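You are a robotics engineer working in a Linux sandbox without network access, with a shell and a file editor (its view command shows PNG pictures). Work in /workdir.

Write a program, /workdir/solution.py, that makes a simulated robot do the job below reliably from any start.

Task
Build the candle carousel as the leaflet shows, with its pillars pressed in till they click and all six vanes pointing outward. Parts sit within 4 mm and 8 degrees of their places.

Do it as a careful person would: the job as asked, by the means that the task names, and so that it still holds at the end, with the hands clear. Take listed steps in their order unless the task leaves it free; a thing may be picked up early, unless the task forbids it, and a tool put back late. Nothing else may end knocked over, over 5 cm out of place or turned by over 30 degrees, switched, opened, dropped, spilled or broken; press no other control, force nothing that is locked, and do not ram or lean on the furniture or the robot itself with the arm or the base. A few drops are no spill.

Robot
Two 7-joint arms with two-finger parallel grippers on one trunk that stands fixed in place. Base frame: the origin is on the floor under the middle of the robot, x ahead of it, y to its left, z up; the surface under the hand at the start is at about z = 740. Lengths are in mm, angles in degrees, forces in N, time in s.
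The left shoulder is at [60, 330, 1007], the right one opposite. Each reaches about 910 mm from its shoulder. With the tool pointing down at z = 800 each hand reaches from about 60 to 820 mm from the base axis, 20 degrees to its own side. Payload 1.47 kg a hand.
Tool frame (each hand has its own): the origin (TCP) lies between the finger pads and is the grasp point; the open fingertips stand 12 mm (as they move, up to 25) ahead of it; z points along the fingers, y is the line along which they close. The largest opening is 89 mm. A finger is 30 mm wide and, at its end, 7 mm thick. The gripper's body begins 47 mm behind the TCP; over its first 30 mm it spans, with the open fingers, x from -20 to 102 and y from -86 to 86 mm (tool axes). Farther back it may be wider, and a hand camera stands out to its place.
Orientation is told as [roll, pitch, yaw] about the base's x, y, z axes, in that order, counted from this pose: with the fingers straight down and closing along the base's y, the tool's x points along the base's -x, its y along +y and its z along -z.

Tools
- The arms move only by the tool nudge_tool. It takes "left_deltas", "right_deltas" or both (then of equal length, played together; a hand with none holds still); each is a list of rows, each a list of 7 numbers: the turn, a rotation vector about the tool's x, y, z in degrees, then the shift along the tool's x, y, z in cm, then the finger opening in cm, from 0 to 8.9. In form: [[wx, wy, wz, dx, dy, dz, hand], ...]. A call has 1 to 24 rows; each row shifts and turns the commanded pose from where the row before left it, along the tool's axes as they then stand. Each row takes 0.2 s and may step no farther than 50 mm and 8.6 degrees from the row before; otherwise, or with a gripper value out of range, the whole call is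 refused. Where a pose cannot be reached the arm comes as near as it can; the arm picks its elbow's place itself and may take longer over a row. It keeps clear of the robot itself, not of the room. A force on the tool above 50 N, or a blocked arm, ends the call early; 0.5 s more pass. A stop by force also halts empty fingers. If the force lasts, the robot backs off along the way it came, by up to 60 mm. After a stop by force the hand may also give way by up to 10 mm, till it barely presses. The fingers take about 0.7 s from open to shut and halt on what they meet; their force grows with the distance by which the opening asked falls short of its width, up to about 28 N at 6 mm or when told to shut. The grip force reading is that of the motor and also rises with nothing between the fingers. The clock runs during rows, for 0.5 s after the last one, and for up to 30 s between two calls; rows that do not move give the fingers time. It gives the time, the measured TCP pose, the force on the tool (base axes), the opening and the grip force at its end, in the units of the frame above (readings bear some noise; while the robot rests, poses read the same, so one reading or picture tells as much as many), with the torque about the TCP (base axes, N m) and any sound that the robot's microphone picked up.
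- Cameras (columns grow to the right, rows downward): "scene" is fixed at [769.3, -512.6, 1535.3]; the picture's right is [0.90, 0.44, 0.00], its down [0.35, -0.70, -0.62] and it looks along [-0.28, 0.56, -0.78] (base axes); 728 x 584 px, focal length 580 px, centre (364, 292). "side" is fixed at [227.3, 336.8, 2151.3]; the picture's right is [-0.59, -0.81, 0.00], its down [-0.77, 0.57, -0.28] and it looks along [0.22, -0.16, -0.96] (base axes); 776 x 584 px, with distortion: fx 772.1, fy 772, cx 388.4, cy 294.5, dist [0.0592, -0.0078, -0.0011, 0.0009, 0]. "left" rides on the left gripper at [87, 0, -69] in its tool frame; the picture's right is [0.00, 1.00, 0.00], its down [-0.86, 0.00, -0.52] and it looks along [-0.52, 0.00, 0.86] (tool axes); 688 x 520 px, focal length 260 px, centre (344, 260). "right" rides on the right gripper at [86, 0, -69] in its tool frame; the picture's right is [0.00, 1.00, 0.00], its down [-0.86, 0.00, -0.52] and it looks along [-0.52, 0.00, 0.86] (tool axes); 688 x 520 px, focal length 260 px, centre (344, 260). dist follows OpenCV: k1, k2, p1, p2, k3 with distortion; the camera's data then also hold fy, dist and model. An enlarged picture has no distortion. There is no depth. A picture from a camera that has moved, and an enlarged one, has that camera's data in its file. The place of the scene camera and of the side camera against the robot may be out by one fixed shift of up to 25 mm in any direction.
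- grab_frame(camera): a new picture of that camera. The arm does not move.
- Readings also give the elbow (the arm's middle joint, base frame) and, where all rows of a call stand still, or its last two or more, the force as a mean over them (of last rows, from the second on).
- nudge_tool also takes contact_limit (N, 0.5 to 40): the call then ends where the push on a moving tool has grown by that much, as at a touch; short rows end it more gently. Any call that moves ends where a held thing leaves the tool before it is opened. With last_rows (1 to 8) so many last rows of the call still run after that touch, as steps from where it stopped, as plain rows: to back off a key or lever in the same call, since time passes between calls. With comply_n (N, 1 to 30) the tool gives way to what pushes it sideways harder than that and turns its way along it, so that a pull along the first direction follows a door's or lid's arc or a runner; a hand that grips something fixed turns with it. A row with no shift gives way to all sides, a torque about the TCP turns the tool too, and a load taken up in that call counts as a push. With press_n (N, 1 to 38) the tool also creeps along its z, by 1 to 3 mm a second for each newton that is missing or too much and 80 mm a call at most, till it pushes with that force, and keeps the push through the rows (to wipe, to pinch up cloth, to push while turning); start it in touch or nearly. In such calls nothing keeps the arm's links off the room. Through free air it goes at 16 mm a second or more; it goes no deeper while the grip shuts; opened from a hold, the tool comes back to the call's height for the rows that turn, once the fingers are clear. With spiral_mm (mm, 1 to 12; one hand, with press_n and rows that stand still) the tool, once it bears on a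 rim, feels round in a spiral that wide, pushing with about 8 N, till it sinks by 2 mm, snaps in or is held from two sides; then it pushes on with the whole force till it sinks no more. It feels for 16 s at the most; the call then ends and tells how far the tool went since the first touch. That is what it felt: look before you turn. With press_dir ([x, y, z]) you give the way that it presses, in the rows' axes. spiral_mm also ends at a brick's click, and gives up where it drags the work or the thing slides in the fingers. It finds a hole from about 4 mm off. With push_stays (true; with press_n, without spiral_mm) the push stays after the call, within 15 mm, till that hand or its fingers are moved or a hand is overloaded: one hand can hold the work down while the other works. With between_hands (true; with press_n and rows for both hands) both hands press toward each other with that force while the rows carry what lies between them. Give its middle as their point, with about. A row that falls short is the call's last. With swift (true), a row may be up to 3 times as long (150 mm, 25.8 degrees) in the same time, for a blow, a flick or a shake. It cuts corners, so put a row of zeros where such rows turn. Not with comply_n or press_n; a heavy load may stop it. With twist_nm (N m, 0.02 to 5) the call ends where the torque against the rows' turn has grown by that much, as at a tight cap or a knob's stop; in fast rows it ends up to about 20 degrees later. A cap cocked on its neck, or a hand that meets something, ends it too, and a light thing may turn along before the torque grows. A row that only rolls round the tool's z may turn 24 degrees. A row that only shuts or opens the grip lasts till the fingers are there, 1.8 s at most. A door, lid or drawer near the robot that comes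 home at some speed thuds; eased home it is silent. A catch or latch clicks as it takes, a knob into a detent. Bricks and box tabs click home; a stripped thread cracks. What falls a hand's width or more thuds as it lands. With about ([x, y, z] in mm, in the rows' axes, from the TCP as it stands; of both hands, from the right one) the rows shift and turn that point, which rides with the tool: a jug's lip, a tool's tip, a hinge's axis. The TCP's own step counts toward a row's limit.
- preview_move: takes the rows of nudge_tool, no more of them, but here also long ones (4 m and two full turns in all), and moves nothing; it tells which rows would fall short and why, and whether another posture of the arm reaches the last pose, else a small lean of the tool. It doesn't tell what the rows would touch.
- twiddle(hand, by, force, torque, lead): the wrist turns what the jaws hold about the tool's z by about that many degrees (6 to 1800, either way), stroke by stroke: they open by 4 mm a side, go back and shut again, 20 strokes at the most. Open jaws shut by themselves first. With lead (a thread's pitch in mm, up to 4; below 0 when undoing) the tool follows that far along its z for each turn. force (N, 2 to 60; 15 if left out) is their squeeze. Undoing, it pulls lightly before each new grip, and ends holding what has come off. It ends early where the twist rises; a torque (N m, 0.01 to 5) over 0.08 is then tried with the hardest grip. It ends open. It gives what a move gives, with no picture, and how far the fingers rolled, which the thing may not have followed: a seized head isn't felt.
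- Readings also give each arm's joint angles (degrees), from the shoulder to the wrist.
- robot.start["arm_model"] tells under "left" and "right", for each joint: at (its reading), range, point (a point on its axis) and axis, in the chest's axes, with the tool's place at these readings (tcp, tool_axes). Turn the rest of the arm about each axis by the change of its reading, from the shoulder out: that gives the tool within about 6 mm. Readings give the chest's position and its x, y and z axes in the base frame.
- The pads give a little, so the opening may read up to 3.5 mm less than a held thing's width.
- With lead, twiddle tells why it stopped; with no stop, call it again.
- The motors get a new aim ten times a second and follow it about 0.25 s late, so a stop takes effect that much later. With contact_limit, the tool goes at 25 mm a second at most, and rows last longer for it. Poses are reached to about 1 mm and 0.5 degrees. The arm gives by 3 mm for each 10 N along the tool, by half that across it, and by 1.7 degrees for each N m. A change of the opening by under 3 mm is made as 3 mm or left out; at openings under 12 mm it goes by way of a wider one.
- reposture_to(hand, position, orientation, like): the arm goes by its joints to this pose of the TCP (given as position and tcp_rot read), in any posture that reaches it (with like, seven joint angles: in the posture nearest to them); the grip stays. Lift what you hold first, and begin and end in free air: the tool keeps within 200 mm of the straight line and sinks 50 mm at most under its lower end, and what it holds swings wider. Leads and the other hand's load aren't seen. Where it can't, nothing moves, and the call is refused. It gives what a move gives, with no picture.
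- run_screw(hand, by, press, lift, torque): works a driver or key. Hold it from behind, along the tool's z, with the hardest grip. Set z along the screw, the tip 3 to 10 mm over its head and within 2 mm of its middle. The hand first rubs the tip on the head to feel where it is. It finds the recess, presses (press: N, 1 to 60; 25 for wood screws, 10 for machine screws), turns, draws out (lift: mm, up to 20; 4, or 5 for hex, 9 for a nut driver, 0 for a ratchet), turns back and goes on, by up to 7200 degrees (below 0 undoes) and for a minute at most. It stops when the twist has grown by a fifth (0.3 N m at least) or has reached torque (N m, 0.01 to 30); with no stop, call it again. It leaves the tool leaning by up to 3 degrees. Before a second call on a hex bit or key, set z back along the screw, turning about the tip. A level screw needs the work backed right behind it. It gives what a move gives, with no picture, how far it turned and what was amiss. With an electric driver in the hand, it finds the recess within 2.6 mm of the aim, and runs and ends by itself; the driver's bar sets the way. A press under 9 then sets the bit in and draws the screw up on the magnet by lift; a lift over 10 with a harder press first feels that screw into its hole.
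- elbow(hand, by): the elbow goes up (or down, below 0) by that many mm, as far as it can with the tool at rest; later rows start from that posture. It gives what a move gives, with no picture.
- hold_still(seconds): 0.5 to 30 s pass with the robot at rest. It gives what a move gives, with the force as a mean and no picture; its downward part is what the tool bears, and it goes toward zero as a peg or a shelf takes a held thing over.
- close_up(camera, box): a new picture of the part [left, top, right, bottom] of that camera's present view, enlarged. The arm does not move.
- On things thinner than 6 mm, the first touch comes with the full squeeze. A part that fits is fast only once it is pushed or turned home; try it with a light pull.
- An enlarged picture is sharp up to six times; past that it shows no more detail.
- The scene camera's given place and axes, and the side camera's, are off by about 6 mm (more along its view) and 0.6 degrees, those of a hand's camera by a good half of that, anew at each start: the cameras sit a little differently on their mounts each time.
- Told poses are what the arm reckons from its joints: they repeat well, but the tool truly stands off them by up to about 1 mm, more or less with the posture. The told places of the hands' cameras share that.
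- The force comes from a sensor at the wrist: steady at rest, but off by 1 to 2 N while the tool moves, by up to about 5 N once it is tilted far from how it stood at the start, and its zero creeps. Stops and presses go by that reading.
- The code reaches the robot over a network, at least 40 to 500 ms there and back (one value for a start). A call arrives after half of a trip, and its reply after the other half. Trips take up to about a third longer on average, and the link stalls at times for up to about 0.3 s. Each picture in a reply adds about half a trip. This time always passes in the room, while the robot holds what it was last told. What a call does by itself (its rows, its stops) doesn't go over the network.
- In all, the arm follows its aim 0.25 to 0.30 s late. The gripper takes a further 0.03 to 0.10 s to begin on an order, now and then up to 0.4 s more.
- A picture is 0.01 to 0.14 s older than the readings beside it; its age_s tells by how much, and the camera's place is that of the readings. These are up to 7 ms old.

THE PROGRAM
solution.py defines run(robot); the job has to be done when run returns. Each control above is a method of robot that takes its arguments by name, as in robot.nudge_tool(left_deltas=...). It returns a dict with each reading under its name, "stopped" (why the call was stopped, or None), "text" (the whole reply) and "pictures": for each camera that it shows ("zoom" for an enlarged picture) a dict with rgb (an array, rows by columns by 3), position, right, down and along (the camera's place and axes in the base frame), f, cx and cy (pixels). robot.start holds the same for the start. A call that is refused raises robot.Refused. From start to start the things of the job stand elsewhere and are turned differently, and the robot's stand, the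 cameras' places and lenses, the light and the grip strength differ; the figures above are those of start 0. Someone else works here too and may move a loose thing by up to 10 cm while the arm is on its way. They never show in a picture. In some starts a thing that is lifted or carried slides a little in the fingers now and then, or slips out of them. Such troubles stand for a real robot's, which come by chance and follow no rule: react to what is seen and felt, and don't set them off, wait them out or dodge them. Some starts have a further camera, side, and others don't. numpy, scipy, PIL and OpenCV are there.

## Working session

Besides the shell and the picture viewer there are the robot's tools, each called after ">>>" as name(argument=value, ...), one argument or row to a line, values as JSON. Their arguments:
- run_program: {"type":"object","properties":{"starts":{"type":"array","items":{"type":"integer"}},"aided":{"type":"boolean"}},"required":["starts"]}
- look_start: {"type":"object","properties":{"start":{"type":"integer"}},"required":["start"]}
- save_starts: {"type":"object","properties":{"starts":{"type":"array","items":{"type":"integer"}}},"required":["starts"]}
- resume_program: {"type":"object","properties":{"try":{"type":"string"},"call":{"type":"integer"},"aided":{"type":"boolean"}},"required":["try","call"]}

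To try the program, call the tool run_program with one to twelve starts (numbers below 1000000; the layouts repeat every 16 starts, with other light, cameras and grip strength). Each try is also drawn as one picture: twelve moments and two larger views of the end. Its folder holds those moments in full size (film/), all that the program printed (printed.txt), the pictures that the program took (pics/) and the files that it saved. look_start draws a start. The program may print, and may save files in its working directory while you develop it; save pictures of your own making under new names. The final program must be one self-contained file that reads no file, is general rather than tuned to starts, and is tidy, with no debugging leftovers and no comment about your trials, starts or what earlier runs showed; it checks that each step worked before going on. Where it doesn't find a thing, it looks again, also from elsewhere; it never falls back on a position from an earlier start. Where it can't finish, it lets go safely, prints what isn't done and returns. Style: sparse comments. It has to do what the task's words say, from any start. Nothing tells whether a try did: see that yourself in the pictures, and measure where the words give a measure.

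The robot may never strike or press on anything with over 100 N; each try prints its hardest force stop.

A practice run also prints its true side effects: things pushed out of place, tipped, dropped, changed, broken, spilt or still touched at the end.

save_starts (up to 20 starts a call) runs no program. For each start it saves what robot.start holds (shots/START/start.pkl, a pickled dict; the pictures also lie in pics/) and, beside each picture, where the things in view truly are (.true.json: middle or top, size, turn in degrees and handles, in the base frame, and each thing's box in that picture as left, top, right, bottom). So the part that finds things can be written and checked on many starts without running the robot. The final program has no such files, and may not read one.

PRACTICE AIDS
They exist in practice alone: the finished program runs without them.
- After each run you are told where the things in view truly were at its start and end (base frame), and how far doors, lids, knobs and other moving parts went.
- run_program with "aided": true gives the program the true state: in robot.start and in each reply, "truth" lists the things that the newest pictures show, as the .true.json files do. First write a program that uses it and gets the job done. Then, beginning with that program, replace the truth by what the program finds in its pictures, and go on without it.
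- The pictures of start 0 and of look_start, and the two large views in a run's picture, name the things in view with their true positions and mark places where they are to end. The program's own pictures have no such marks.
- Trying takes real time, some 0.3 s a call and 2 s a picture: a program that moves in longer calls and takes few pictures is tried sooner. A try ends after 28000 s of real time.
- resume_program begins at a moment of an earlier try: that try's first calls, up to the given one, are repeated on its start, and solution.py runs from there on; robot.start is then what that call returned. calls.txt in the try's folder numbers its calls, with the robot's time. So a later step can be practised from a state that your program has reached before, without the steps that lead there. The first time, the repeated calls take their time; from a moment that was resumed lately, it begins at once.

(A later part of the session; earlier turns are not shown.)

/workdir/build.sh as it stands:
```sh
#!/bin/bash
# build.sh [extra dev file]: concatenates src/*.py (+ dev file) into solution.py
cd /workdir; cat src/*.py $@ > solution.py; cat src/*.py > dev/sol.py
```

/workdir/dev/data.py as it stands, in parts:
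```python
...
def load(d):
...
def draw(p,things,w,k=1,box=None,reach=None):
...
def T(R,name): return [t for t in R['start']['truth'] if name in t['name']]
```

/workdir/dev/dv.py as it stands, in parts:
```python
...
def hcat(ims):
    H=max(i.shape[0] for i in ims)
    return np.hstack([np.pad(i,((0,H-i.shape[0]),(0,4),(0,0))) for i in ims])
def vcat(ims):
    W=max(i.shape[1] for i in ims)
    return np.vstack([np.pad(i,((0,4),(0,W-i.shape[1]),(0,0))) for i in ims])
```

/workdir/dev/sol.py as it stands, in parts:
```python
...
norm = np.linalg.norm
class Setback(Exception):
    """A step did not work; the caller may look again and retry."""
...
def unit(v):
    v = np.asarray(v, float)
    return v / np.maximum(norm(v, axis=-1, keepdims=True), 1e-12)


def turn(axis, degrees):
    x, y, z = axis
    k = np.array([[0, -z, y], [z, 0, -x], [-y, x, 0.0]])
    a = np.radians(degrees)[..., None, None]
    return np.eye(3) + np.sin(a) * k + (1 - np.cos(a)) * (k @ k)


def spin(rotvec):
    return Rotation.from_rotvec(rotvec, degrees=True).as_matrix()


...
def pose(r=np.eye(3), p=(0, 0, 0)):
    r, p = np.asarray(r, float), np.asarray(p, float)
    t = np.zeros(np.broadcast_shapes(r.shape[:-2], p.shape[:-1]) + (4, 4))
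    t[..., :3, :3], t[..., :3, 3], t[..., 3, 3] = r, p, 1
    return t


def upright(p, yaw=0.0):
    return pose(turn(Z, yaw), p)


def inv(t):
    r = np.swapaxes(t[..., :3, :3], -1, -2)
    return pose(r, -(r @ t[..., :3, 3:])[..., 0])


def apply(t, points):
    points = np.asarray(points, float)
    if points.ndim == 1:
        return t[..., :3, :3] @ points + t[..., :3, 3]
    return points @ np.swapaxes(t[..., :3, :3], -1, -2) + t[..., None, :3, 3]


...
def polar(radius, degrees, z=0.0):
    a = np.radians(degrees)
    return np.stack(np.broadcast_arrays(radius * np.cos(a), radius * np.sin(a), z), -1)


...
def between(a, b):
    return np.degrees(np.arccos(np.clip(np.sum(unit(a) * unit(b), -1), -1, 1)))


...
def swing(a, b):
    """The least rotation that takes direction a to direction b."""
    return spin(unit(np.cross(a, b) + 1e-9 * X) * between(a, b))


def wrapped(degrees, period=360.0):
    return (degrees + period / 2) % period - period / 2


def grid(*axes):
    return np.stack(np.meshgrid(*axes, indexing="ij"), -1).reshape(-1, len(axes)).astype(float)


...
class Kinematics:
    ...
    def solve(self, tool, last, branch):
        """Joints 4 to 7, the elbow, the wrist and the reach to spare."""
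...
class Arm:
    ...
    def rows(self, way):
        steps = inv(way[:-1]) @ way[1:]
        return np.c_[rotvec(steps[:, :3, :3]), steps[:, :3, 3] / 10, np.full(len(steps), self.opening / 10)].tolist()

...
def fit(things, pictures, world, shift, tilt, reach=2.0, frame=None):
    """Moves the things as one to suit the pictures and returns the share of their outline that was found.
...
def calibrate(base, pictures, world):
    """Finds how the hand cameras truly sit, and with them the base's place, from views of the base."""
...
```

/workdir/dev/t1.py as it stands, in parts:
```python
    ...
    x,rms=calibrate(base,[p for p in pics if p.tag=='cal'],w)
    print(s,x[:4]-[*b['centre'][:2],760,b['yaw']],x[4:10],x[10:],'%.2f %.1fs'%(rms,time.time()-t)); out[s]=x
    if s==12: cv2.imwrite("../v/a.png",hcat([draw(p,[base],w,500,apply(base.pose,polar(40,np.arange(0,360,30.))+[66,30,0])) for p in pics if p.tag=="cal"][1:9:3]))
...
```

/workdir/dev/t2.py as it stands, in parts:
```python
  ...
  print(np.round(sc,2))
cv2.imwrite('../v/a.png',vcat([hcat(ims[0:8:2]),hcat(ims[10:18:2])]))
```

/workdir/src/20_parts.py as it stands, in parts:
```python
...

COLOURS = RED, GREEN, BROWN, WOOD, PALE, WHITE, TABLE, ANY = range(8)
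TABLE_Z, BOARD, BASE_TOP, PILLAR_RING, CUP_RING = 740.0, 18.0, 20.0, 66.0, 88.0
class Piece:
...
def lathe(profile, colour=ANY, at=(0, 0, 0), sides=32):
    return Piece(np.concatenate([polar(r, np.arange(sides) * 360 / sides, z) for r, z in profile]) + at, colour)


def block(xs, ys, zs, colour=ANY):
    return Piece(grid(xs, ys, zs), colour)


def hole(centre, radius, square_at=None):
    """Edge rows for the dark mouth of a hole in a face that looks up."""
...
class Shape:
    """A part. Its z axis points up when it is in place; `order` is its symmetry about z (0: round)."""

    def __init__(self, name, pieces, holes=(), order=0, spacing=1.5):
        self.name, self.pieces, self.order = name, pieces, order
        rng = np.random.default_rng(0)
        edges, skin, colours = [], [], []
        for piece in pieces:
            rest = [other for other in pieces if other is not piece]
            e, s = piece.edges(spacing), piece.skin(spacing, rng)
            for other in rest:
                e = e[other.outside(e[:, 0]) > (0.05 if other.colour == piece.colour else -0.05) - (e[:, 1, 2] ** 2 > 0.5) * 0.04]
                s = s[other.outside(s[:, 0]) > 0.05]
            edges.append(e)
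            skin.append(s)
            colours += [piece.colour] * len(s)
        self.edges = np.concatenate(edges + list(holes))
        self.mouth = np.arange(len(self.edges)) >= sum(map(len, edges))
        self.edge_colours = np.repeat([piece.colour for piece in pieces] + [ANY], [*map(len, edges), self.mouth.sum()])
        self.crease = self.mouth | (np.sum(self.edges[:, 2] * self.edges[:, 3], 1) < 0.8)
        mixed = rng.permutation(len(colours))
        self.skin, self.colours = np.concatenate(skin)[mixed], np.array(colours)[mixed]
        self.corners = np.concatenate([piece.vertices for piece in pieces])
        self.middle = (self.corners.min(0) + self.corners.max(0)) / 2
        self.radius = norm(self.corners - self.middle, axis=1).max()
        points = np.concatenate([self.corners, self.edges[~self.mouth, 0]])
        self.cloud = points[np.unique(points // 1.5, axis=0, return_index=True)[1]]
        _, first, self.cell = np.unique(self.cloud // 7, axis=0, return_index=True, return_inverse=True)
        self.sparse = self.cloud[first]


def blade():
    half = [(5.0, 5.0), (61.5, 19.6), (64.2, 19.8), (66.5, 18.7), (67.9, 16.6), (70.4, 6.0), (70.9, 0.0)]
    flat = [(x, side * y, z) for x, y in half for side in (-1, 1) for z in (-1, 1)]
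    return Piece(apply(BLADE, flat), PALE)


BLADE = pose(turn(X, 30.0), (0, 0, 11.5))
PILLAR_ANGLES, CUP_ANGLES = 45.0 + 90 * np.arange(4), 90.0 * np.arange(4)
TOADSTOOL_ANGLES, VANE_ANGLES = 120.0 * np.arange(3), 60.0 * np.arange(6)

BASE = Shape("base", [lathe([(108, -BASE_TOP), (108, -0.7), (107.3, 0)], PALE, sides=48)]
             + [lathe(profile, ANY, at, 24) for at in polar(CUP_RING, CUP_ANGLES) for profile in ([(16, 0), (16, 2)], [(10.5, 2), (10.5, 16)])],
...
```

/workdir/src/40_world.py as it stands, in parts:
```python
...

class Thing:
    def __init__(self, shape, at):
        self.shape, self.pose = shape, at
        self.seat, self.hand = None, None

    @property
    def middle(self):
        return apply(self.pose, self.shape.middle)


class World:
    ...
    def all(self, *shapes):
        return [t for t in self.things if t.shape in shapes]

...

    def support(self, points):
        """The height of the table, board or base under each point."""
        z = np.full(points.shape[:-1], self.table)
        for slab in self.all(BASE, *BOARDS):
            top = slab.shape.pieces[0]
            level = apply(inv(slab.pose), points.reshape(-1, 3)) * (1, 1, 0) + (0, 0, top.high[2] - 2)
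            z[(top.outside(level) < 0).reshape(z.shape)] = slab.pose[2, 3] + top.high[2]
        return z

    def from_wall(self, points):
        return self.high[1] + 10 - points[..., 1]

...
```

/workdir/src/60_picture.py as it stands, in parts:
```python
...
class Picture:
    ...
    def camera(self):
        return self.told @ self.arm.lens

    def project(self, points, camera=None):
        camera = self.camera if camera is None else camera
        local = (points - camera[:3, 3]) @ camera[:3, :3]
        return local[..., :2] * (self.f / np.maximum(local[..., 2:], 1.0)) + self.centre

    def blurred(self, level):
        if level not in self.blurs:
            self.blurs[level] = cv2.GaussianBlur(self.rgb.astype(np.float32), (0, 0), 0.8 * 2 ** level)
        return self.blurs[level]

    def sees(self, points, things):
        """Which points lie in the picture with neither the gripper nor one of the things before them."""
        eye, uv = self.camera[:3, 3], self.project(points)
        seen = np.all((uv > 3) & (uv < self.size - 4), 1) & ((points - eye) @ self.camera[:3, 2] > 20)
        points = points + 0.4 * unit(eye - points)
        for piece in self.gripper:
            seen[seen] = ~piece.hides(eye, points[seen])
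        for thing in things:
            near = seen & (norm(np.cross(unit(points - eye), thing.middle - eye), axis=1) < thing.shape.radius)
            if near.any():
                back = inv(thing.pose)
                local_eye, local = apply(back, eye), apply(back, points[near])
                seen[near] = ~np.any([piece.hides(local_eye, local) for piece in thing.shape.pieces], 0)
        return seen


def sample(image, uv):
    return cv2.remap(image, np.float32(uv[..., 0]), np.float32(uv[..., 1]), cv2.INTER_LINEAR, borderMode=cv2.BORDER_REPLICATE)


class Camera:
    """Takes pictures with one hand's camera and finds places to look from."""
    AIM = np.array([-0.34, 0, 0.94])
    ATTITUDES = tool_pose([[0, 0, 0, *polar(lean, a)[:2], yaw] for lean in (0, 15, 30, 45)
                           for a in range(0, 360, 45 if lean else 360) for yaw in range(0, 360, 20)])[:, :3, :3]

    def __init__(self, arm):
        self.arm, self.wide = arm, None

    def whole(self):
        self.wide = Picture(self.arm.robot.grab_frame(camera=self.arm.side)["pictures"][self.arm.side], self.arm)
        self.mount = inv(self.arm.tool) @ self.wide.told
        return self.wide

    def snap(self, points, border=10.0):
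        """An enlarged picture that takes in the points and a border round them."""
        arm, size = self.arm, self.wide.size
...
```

```bash
cd /workdir
python3 - <<'E'
s=open('src/20_parts.py').read()
s=s.replace("COLOURS = RED, GREEN, BROWN, WOOD, PALE, WHITE, TABLE, ANY = range(8)","RED, GREEN, BROWN, WOOD, PALE, WHITE, PAPER, TABLE, ANY = range(9)")
s=s.replace('''    """A part. Its z axis points up when it is in place; `order` is its symmetry about z (0: round)."""

    def __init__(self, name, pieces, holes=(), order=0, spacing=1.5):
        self.name, self.pieces, self.order = name, pieces, order
''','''    """A part. Its z axis points up when it is in place; `order` is its symmetry about z (0: round).

    The first piece is the one to search for. `seats` are poses over a surface that it has besides lying on it.
    """

    def __init__(self, name, pieces, holes=(), order=0, spacing=1.5, seats=(), loose=True):
        self.name, self.pieces, self.order = name, pieces, order
''')
s=s.replace('''        self.skin, self.colours = np.concatenate(skin)[mixed], np.array(colours)[mixed]
''','''        mixed = mixed[np.array(colours)[mixed] != ANY]
        self.skin, self.colours = np.concatenate(skin)[mixed], np.array(colours)[mixed]
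        self.area, self.holes = len(mixed) * spacing ** 2, np.array([rows[:, 0].mean(0) for rows in holes]).reshape(-1, 3)
        self.key = skin[0][:, 0].mean(0)
''')
s=s.replace('''        self.sparse = self.cloud[first]
''','''        self.sparse = self.cloud[first]
        self.lying = self.stable_poses(np.concatenate(skin)[:, 0].mean(0)) if loose else []
        self.rests = np.array([*seats, *self.lying])

    def stable_poses(self, centre):
        hull, found = ConvexHull(self.corners), {}
        for face, plane in zip(hull.simplices, hull.equations):
            shares = np.linalg.solve((self.corners[face] - centre).T + 1e-9 * np.eye(3), plane[:3])
            if shares.min() > -0.12 * shares.sum():
                name = tuple(np.round(plane[:3] * 4)) if self.order == 1 else round(between(plane[:3], Z) / 8)
                found[name] = pose(swing(plane[:3], -Z), -plane[3] * Z)
        return list(found.values())
''')
a=s.index('BASE = Shape')
s=s[:a]+'''SEATED = [np.eye(4)]

BASE = Shape("base", [lathe([(108, -BASE_TOP), (108, -0.7), (107.3, 0)], WOOD, sides=48)]
             + [lathe(profile, ANY, at, 24) for at in polar(CUP_RING, CUP_ANGLES) for profile in ([(16, 0), (16, 2)], [(10.5, 2), (10.5, 16)])],
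             [hole(at, 3.95) for at in polar(PILLAR_RING, PILLAR_ANGLES, -1)] + [hole(-Z, 3.0)], 4, 3.0, [pose(p=BASE_TOP * Z)], False)
TURNTABLE = Shape("turntable", [lathe([(43, 0), (43, 11.5), (42.5, 12)], GREEN), lathe([(7, 12), (7, 61), (4, 66)], WOOD),
                                lathe([(2.5, 66), (2.5, 144.3), (1.8, 145)], sides=16), lathe([(1.8, -16), (2.5, -15.3), (2.5, 0)], sides=16)],
                  [hole(at, 3.9) for at in polar(29, TOADSTOOL_ANGLES, 11)], 3, seats=SEATED)
TOADSTOOL = Shape("toadstool", [lathe([(12, 23.8), (12, 28.3), (9.8, 33.3), (5, 38.2)], RED), lathe([(7.5, 0), (5.6, 23.8)], WHITE),
                                lathe([(2.8, -8.7), (3.5, -8), (3.5, 0)], WOOD, sides=16)], spacing=1.0, seats=SEATED)
PILLAR = Shape("pillar", [lathe([(5.5, 18), (7.2, 42), (5.3, 87)], BROWN), lathe([(8, 0), (8, 14), (5.5, 18)], BROWN),
                          lathe([(5.3, 87), (8, 92), (8, 105)], BROWN), lathe([(3.6, 105), (3.6, 115.5), (2.2, 117)], WOOD, sides=16),
                          lathe([(2.8, -12), (3.6, -11), (3.6, 0)], WOOD, sides=16)], seats=SEATED)
PLATE = Shape("top plate", [Piece([turn(Z, a) @ (64, y, z) for a in CUP_ANGLES for y in (-46, 46) for z in (0, 8)], PALE),
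                            lathe([(12, 8), (12, 22)], BROWN)],
              [hole(at, 4.3) for at in polar(PILLAR_RING, PILLAR_ANGLES, 8)] + [hole(22 * Z, 3.5)], 4, 2.0, [pose(p=8 * Z)])
CANDLE = Shape("candle", [lathe([(6.2, 0), (6.9, 1), (6.9, 67.5), (2, 74)], RED), lathe([(0.55, 74), (0.55, 79)], sides=8)],
               seats=[pose(p=-16 * Z)])
HUB = Shape("hub", [lathe([(41, 0), (41, 11.5), (40.5, 12)], RED), lathe([(9, 12), (9, 29), (6, 33)], RED)],
            [hole(polar(30, a, 11), 3.8, a) for a in VANE_ANGLES], 6)
VANE = Shape("vane", [blade(), block((-5.9, 5.9), (-5.9, 5.9), (0, 19.9), PALE), block((-3.5, 3.5), (-3.5, 3.5), (-10.7, 0), PALE)],
             order=1, spacing=1.0, seats=SEATED + [pose(turn(X, flip), 1.5 * Z) @ inv(BLADE) for flip in (0, 180)])
BOARDS = [Shape("board", [block((-x, x), (-y, y), (0, BOARD), WOOD)], (), 2, 4.0, SEATED, False) for x, y in ((137.5, 137.5), (142.5, 145))]
LEAFLET = Shape("leaflet", [Piece(grid((0, 304), (-215, 215), (-3, 0)) @ turn(Y, -60.0).T, PAPER)], (), 1, 6.0, SEATED, False)
'''
s=s.replace("VANE_ANGLES = 120.0 * np.arange(3), 60.0 * np.arange(6)\n\nSEATED","VANE_ANGLES = 120.0 * np.arange(3), 60.0 * np.arange(6)\nSEATED")
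open('src/20_parts.py','w').write(s)

s=open('src/40_world.py').read()
a=s.index('    def support'); b=s.index('    def from_wall')
s=s[:a]+'''    def relief(self):
        """A function that gives the height of the table, board or base under points."""
        corner, heights = np.array([0, -1000]), np.full((2000, 1400), self.table, np.float32)
        for slab in self.all(*BOARDS, BASE):
            points = apply(slab.pose, slab.shape.pieces[0].vertices)
            paint(heights, points[:, :2] - corner, float(points[:, 2].max()))
        return lambda points: heights[tuple(np.moveaxis(np.rint(points[..., :2] - corner).clip(0, (1399, 1999)).astype(int), -1, 0)[::-1])]

'''+s[b:]
s=s.replace('''class Thing:''','''def paint(image, points, value):
    cv2.fillConvexPoly(image, cv2.convexHull(np.rint(points).clip(-20000, 20000).astype(np.int32)), value)


class Thing:''')
open('src/40_world.py','w').write(s)

s=open('src/60_picture.py').read()
s=s.replace('''    def sees(self''','''    def tones(self, level=0):
        """The logarithms of red over green, of blue over green and of green."""
        r, g, b = np.moveaxis(np.log(self.blurred(level) + 4), 2, 0)
        return np.stack([r - g, b - g, g], 2)

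    def likeness(self, colours=None, uv=None):
        """How much pixels look like each of the colours, judged against the table's."""
        if self.maps is None:
            r, b, light = np.moveaxis(self.tones() - self.arm.tint, 2, 0)
            hue, lit = np.degrees(np.arctan2(-b, r)), ramp(light, -1.3, -1.0)
            wood = ramp(r, 0.07, 0.13) * ramp(r, 0.6, 0.5) * ramp(hue, 6, 12) * lit
            self.maps = np.float32([
                ramp(r, 0.42, 0.6) * ramp(hue, 14, 8), ramp(-r - b, 0.08, 0.17) * ramp(r, 0, -0.05),
                ramp(r, 0.18, 0.25) * ramp(r, 0.58, 0.48) * ramp(hue, 16, 11) * ramp(light, 0.02, -0.13), wood, wood,
                ramp(r, 0.06, 0.11) * ramp(r, 0.5, 0.36) * ramp(hue, 20, 12) * lit, ramp(b, 0.02, 0.07) * ramp(r, 0.3, 0.2) * lit,
                ramp(np.hypot(r, b), 0.085, 0.05) * lit, np.ones_like(r)])
        if colours is None:
            return self.maps
        uv = np.rint(uv).clip(0, self.size - 1).astype(int)
        return self.maps[colours, uv[..., 1], uv[..., 0]]

    def cover(self, pieces):
        """The pixels that the pieces, given as pose and piece, would cover."""
        mask = np.zeros(self.rgb.shape[:2], np.uint8)
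        for at, piece in pieces:
            points = apply(at, piece.vertices)
            ahead = (points - self.camera[:3, 3]) @ self.camera[:3, 2] > 5
            if ahead.sum() > 2:
                paint(mask, self.project(points[ahead]), 1)
        return mask

    def sees(self''')
s=s.replace('''def sample(image''','''def ramp(value, zero, one):
    return np.clip((value - zero) / (one - zero), 0, 1)


def sample(image''')
s=s.replace('''        self.mount = inv(self.arm.tool) @ self.wide.told
        return self.wide
''','''        self.mount = inv(self.arm.tool) @ self.wide.told
        if self.arm.tint is None:
            self.arm.tint = table_tones(self.wide)
        return self.wide
''')
s=s.replace('''class Camera:''','''def table_tones(picture):
    """The tones of the table: the greenest large patch in front of the robot."""
    points = grid(np.arange(430, 850, 6), np.arange(-450, 450, 6), [TABLE_Z])
    tones = sample(picture.tones(1), picture.project(points[picture.sees(points, [])])[None])[0]
    tones = tones[tones[:, 2] > np.median(tones[:, 2]) - 0.6]
    found = np.median(tones[tones[:, 0] <= np.percentile(tones[:, 0], 25)], 0)
    for _ in range(3):
        found = np.median(tones[norm(tones[:, :2] - found[:2], axis=1) < 0.045], 0)
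    return found


class Camera:''')
open('src/60_picture.py','w').write(s)
E
cat > src/75_search.py <<'E'


# ---------------------------------------------------------------- searching pictures for things

def measure_table(pictures, world):
    points = grid(np.arange(100, 1400, 4), np.arange(-900, 950, 4), [world.table]).reshape(325, -1, 3)
    green = np.zeros(points.shape[:2], np.float32)
    for picture in pictures:
        uv = picture.project(points)
        inside = np.all((uv > 0) & (uv < picture.size - 1), 2) & ((points - picture.camera[:3, 3]) @ picture.camera[:3, 2] > 50)
        green += inside * (picture.likeness(TABLE, uv) - 0.25)
    count, _, boxes, _ = cv2.connectedComponentsWithStats(cv2.morphologyEx(np.uint8(green > 0.3), cv2.MORPH_OPEN, np.ones((7, 7))))
    if count < 2:
        raise Setback("the table was not seen")
    j, i, wide, deep, _ = boxes[1 + boxes[1:, 4].argmax()]
    world.low, world.high = points[i, j, :2], points[i + deep - 1, j + wide - 1, :2]


class Search:
    """Weighs poses of a shape by how much unexplained colour of the right kind they cover."""

    def __init__(self, shape, pictures, world):
        self.shape, self.pictures, self.world = shape, pictures, world
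        self.relief, self.rng = world.relief(), np.random.default_rng(1)
        self.evidence = [self.weigh(picture) for picture in pictures]
        for thing in world.things:
            if thing.shape not in (BASE, *BOARDS) or shape in (BASE, LEAFLET, *BOARDS):
                self.explain(thing)

    def weigh(self, picture):
        maps, world = 2 * picture.likeness() - 1, self.world
        maps[WOOD] *= 1 if self.shape.pieces[0].colour == WOOD else 0.3
        if PALE in self.shape.colours:
            light = picture.tones()[..., 2]
            for slab in world.all(BASE, *BOARDS):
                area = cv2.dilate(picture.cover([(slab.pose, slab.shape.pieces[0])]), np.ones((3, 3))) > 0
                plain = area & (maps[WOOD] > 0)
                size = 2 * int(60 * picture.f / norm(slab.middle - picture.camera[:3, 3])) + 1
                for _ in range(2):
                    mean = cv2.blur(light * plain, (size, size)) / (cv2.blur(np.float32(plain), (size, size)) + 1e-6)
                    plain &= light < mean + 0.07
                paler = np.where(light > mean - 0.12, 2 * ramp(light - mean, 0.04, 0.15) - 1, -0.3)
                maps[PALE][area] = np.minimum(maps[PALE], paler)[area]
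        if self.shape is LEAFLET:
            maps *= picture.cover([(np.eye(4), block(*np.c_[world.low, world.high], (world.table - 1, world.table)))])
        maps *= 1 - picture.cover([(np.eye(4), piece) for piece in picture.gripper])
        maps[:, [0, -1]] = maps[:, :, [0, -1]] = 0
        return maps

    def explain(self, thing):
        for picture, maps in zip(self.pictures, self.evidence):
            covered = cv2.dilate(picture.cover([(thing.pose, piece) for piece in thing.shape.pieces]), np.ones((5, 5))) > 0
            maps[:, covered] = -0.15

    def read(self, i, colours, points):
        uv = np.rint(self.pictures[i].project(points)).clip(0, self.pictures[i].size - 1).astype(int)
        return self.evidence[i][colours, uv[..., 1], uv[..., 0]]

    def score(self, poses, count):
        """The area in square mm that speaks for each pose, less what speaks against it."""
        if len(poses) * count > 400000:
            return np.concatenate([self.score(half, count) for half in np.array_split(poses, 2)])
        skin, colours = self.shape.skin[:count], self.shape.colours[:count]
        points, total = apply(poses, skin[:, 0]), 0
        shown = points[..., 2] > self.relief(points) - 1
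        for i, picture in enumerate(self.pictures):
            facing = unit(apply(inv(poses), picture.camera[:3, 3]) - self.shape.middle) @ skin[:, 1].T
            total = total + np.sum(np.maximum(facing, 0) * shown * self.read(i, colours, points), 1)
        return total * self.shape.area / len(skin) / len(self.pictures)

    def guesses(self, centre, radius):
        shape, world, step = self.shape, self.world, max(3.5, self.shape.radius / 12)
        cells = grid(*(np.arange(max(c - radius, a - 10), min(c + radius, b + 10), step) for c, a, b in zip(centre, world.low, world.high)), [0])
        floor, poses = self.relief(cells), [np.zeros((0, 4, 4))]
        for rest in shape.rests:
            keys = cells + np.outer(floor + apply(rest, shape.key)[2], Z)
            votes = sum(self.read(i, shape.pieces[0].colour, keys + np.outer([0, 0.3, -0.3], X + Y)[:, None] * shape.radius * (shape in (PLATE, TURNTABLE))).max(0)
                        for i in range(len(self.pictures))) / len(self.pictures)
            best = np.argsort(-votes)[:min(2500, np.sum(votes > 0.2))]
            period = 360 if abs(rest[2, 2]) < 0.99 or shape.order == 1 else 360 / shape.order if shape in (PLATE, *BOARDS) else 1
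            for yaw in np.arange(-period / 2, period / 2, 12.0) if shape is not LEAFLET else np.arange(-45.0, 46, 9):
                r = turn(Z, yaw) @ rest[:3, :3]
                poses.append(pose(r, keys[best] - r @ shape.key))
        poses = np.concatenate(poses)
        for count, keep in ((24, 12000), (100, 2500)):
            poses = poses[np.argsort(-self.score(poses, count))[:keep]] if len(poses) > keep else poses
        return poses

    def polish(self, at, shift, tilt, rounds=6, frame=np.eye(3)):
        """Climbs to the best pose nearby by random steps along and about the axes of the frame."""
        best = at[None]
        for size in 0.72 ** np.arange(rounds):
            tries = best[self.rng.integers(len(best), size=120)]
            steps = self.rng.normal(size=(2, 120, 3)) * size
            centres = apply(tries, self.shape.middle)
            tries = np.concatenate([best, pose(spin(steps[0] * tilt @ frame.T), centres + steps[1] * shift @ frame.T) @ pose(p=-centres) @ tries])
            best = tries[np.argsort(-self.score(tries, 260))[:5]]
        return best[0]

    def probes(self, poses):
        shape = self.shape
        marks = shape.radius * 0.7 * np.array([Z, -Z, X] if shape.order == 1 else [Z, -Z])
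        return apply(poses, shape.middle + marks)

    def refine(self, at):
        shape, thing = self.shape, Thing(self.shape, at)
        free = np.array([1, 1, 1] if shape.lying else [0.01, 0.01, 1])
        step = max(3.0, shape.radius / 15)
        thing.pose = self.polish(at, step * free[::-1].clip(free[2] * (X + Y)), 9 * free * min(1, 50 / shape.radius))
        turn_to_holes(thing, self.pictures, self.world)
        thing.quality = fit([thing], self.pictures, self.world, step * free[::-1].clip(free[2] * (X + Y)), 7 * free, step)
        return thing

    def find(self, count, centre=(600, 0), radius=1000, least=0.5):
        poses, found, misses = self.guesses(centre, radius), [], 0
        while len(found) < count and len(poses) and misses < 4:
            scores = self.score(poses, 200)
            poses = poses[np.argsort(-scores)]
            if scores.max() < 0.025 * self.shape.area:
                break
            middles, probes = apply(poses, self.shape.middle), self.probes(poses)
            near = norm(middles - middles[0], axis=1) < max(14, 0.45 * self.shape.radius)
            left, tried = near & (np.sort(scores)[::-1] > 0.45 * scores.max()), []
            while left.any() and len(tried) < (7 if self.shape.order == 1 else 4) and not any(t.quality > 0.85 for t in tried):
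                tried.append(self.refine(poses[left.argmax()]))
                left &= norm(probes - probes[left.argmax()], axis=2).max(1) > 0.35 * self.shape.radius
            best = max(tried, key=lambda t: t.quality + 0.3 * self.score(t.pose[None], 400)[0] / scores.max())
            if best.quality > least and self.score(best.pose[None], 400)[0] > 0.5 * scores.max():
                found.append(best)
                self.world.things.append(best)
                self.explain(best)
            else:
                misses += 1
            poses = poses[~near]
        return found


def turn_to_holes(thing, pictures, world):
    """Turns a thing about its own axis till its holes lie on dark spots."""
    holes = thing.shape.holes
    if len(holes) and thing.shape is not PLATE:
        turns = thing.pose @ upright(np.zeros(3), np.arange(-180, 180, 1.5) / thing.shape.order)
        points, dark = apply(turns, holes + Z), 0
        for picture in pictures:
            grey = np.log(sample(picture.blurred(1), picture.project(points)).max(2) + 4)
            seen = picture.sees(points.reshape(-1, 3), [thing] + world.things).reshape(grey.shape)
            dark = dark + np.sum(seen * (np.median(grey) - grey - 0.25).clip(0, 1), 1)
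        if np.max(dark) > 0.3:
            thing.pose = turns[np.argmax(dark)]
E
sed -i 's/self.seat, self.hand = None, None/self.seat, self.hand, self.quality = None, None, 0.0/' src/40_world.py
./build.sh; cd dev; cat > t4.py <<'E'
from data import *
for sh in (TURNTABLE,TOADSTOOL,PILLAR,PLATE,CANDLE,HUB,VANE): print(sh.name,[(round(between(r[:3,2],Z)),round(apply(r,sh.middle)[2])) for r in sh.rests])
out={};ims=[]
for s in range(16):
    R,w,arms,pics=load(s); b=T(R,'base')[0]; t=time.time()
    wide=[p for p in pics if p.tag=='wide']
    for p in wide: p.arm.tint=table_tones(p)
    measure_table(wide,w); l0=np.r_[w.low,w.high]
    q=[]
    for sh in (BOARDS[1],BOARDS[0],BASE,LEAFLET):
        f=Search(sh,wide,w).find(1,least=0.1); q.append(f[0].quality if f else 0)
    base=w.all(BASE)[0]; e0=base.pose[:2,3]-b['centre'][:2]; t1=time.time()-t
    x,rms=calibrate(base,[p for p in pics if p.tag=='cal'],w)
    measure_table(pics,w)
    print(s,l0,np.r_[w.low,w.high],np.round(q,2),e0.round(),x[:3]-[*b['centre'][:2],760],'%.1f'%wrapped(x[3]-b['yaw'],90),'%.2f %.1fs'%(rms,t1)); out[s]=x
    ims.append(draw(wide[s%2],w.things,w,0.6))
cv2.imwrite('../v/a.png',vcat([hcat(ims[i:i+4]) for i in range(0,16,4)]))
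pickle.dump(out,open('cal.pkl','wb'))
E
python3 t4.py
```

```text
turntable [(0, 64), (21, 76), (107, 26), (0, 80), (180, 80)]
toadstool [(0, 15), (79, 10), (0, 23), (180, 23)]
pillar [(0, 52), (90, 8), (0, 64), (180, 64)]
top plate [(0, 19), (165, 14), (168, 13), (90, 64), (0, 11), (180, 11)]
candle [(0, 24), (90, 7), (180, 40), (0, 40)]
hub [(90, 41), (149, 17), (0, 16), (180, 16)]
vane [(0, 6), (30, -3), (150, 6), (90, 12), (90, 12), (37, 7), (148, 11), (66, 10), (76, 11), (90, 38), (97, 39), (88, 38), (83, 38)]Traceback (most recent call last):
  File "/workdir/dev/t4.py", line 13, in <module>
    x,rms=calibrate(base,[p for p in pics if p.tag=='cal'],w)
          ~~~~~~~~~^^^^^^^^^^^^^^^^^^^^^^^^^^^^^^^^^^^^^^^^^^
  File "/workdir/dev/sol.py", line 875, in calibrate
    raise Setback("too few good views of the base")
sol.Setback: too few good views of the base
```

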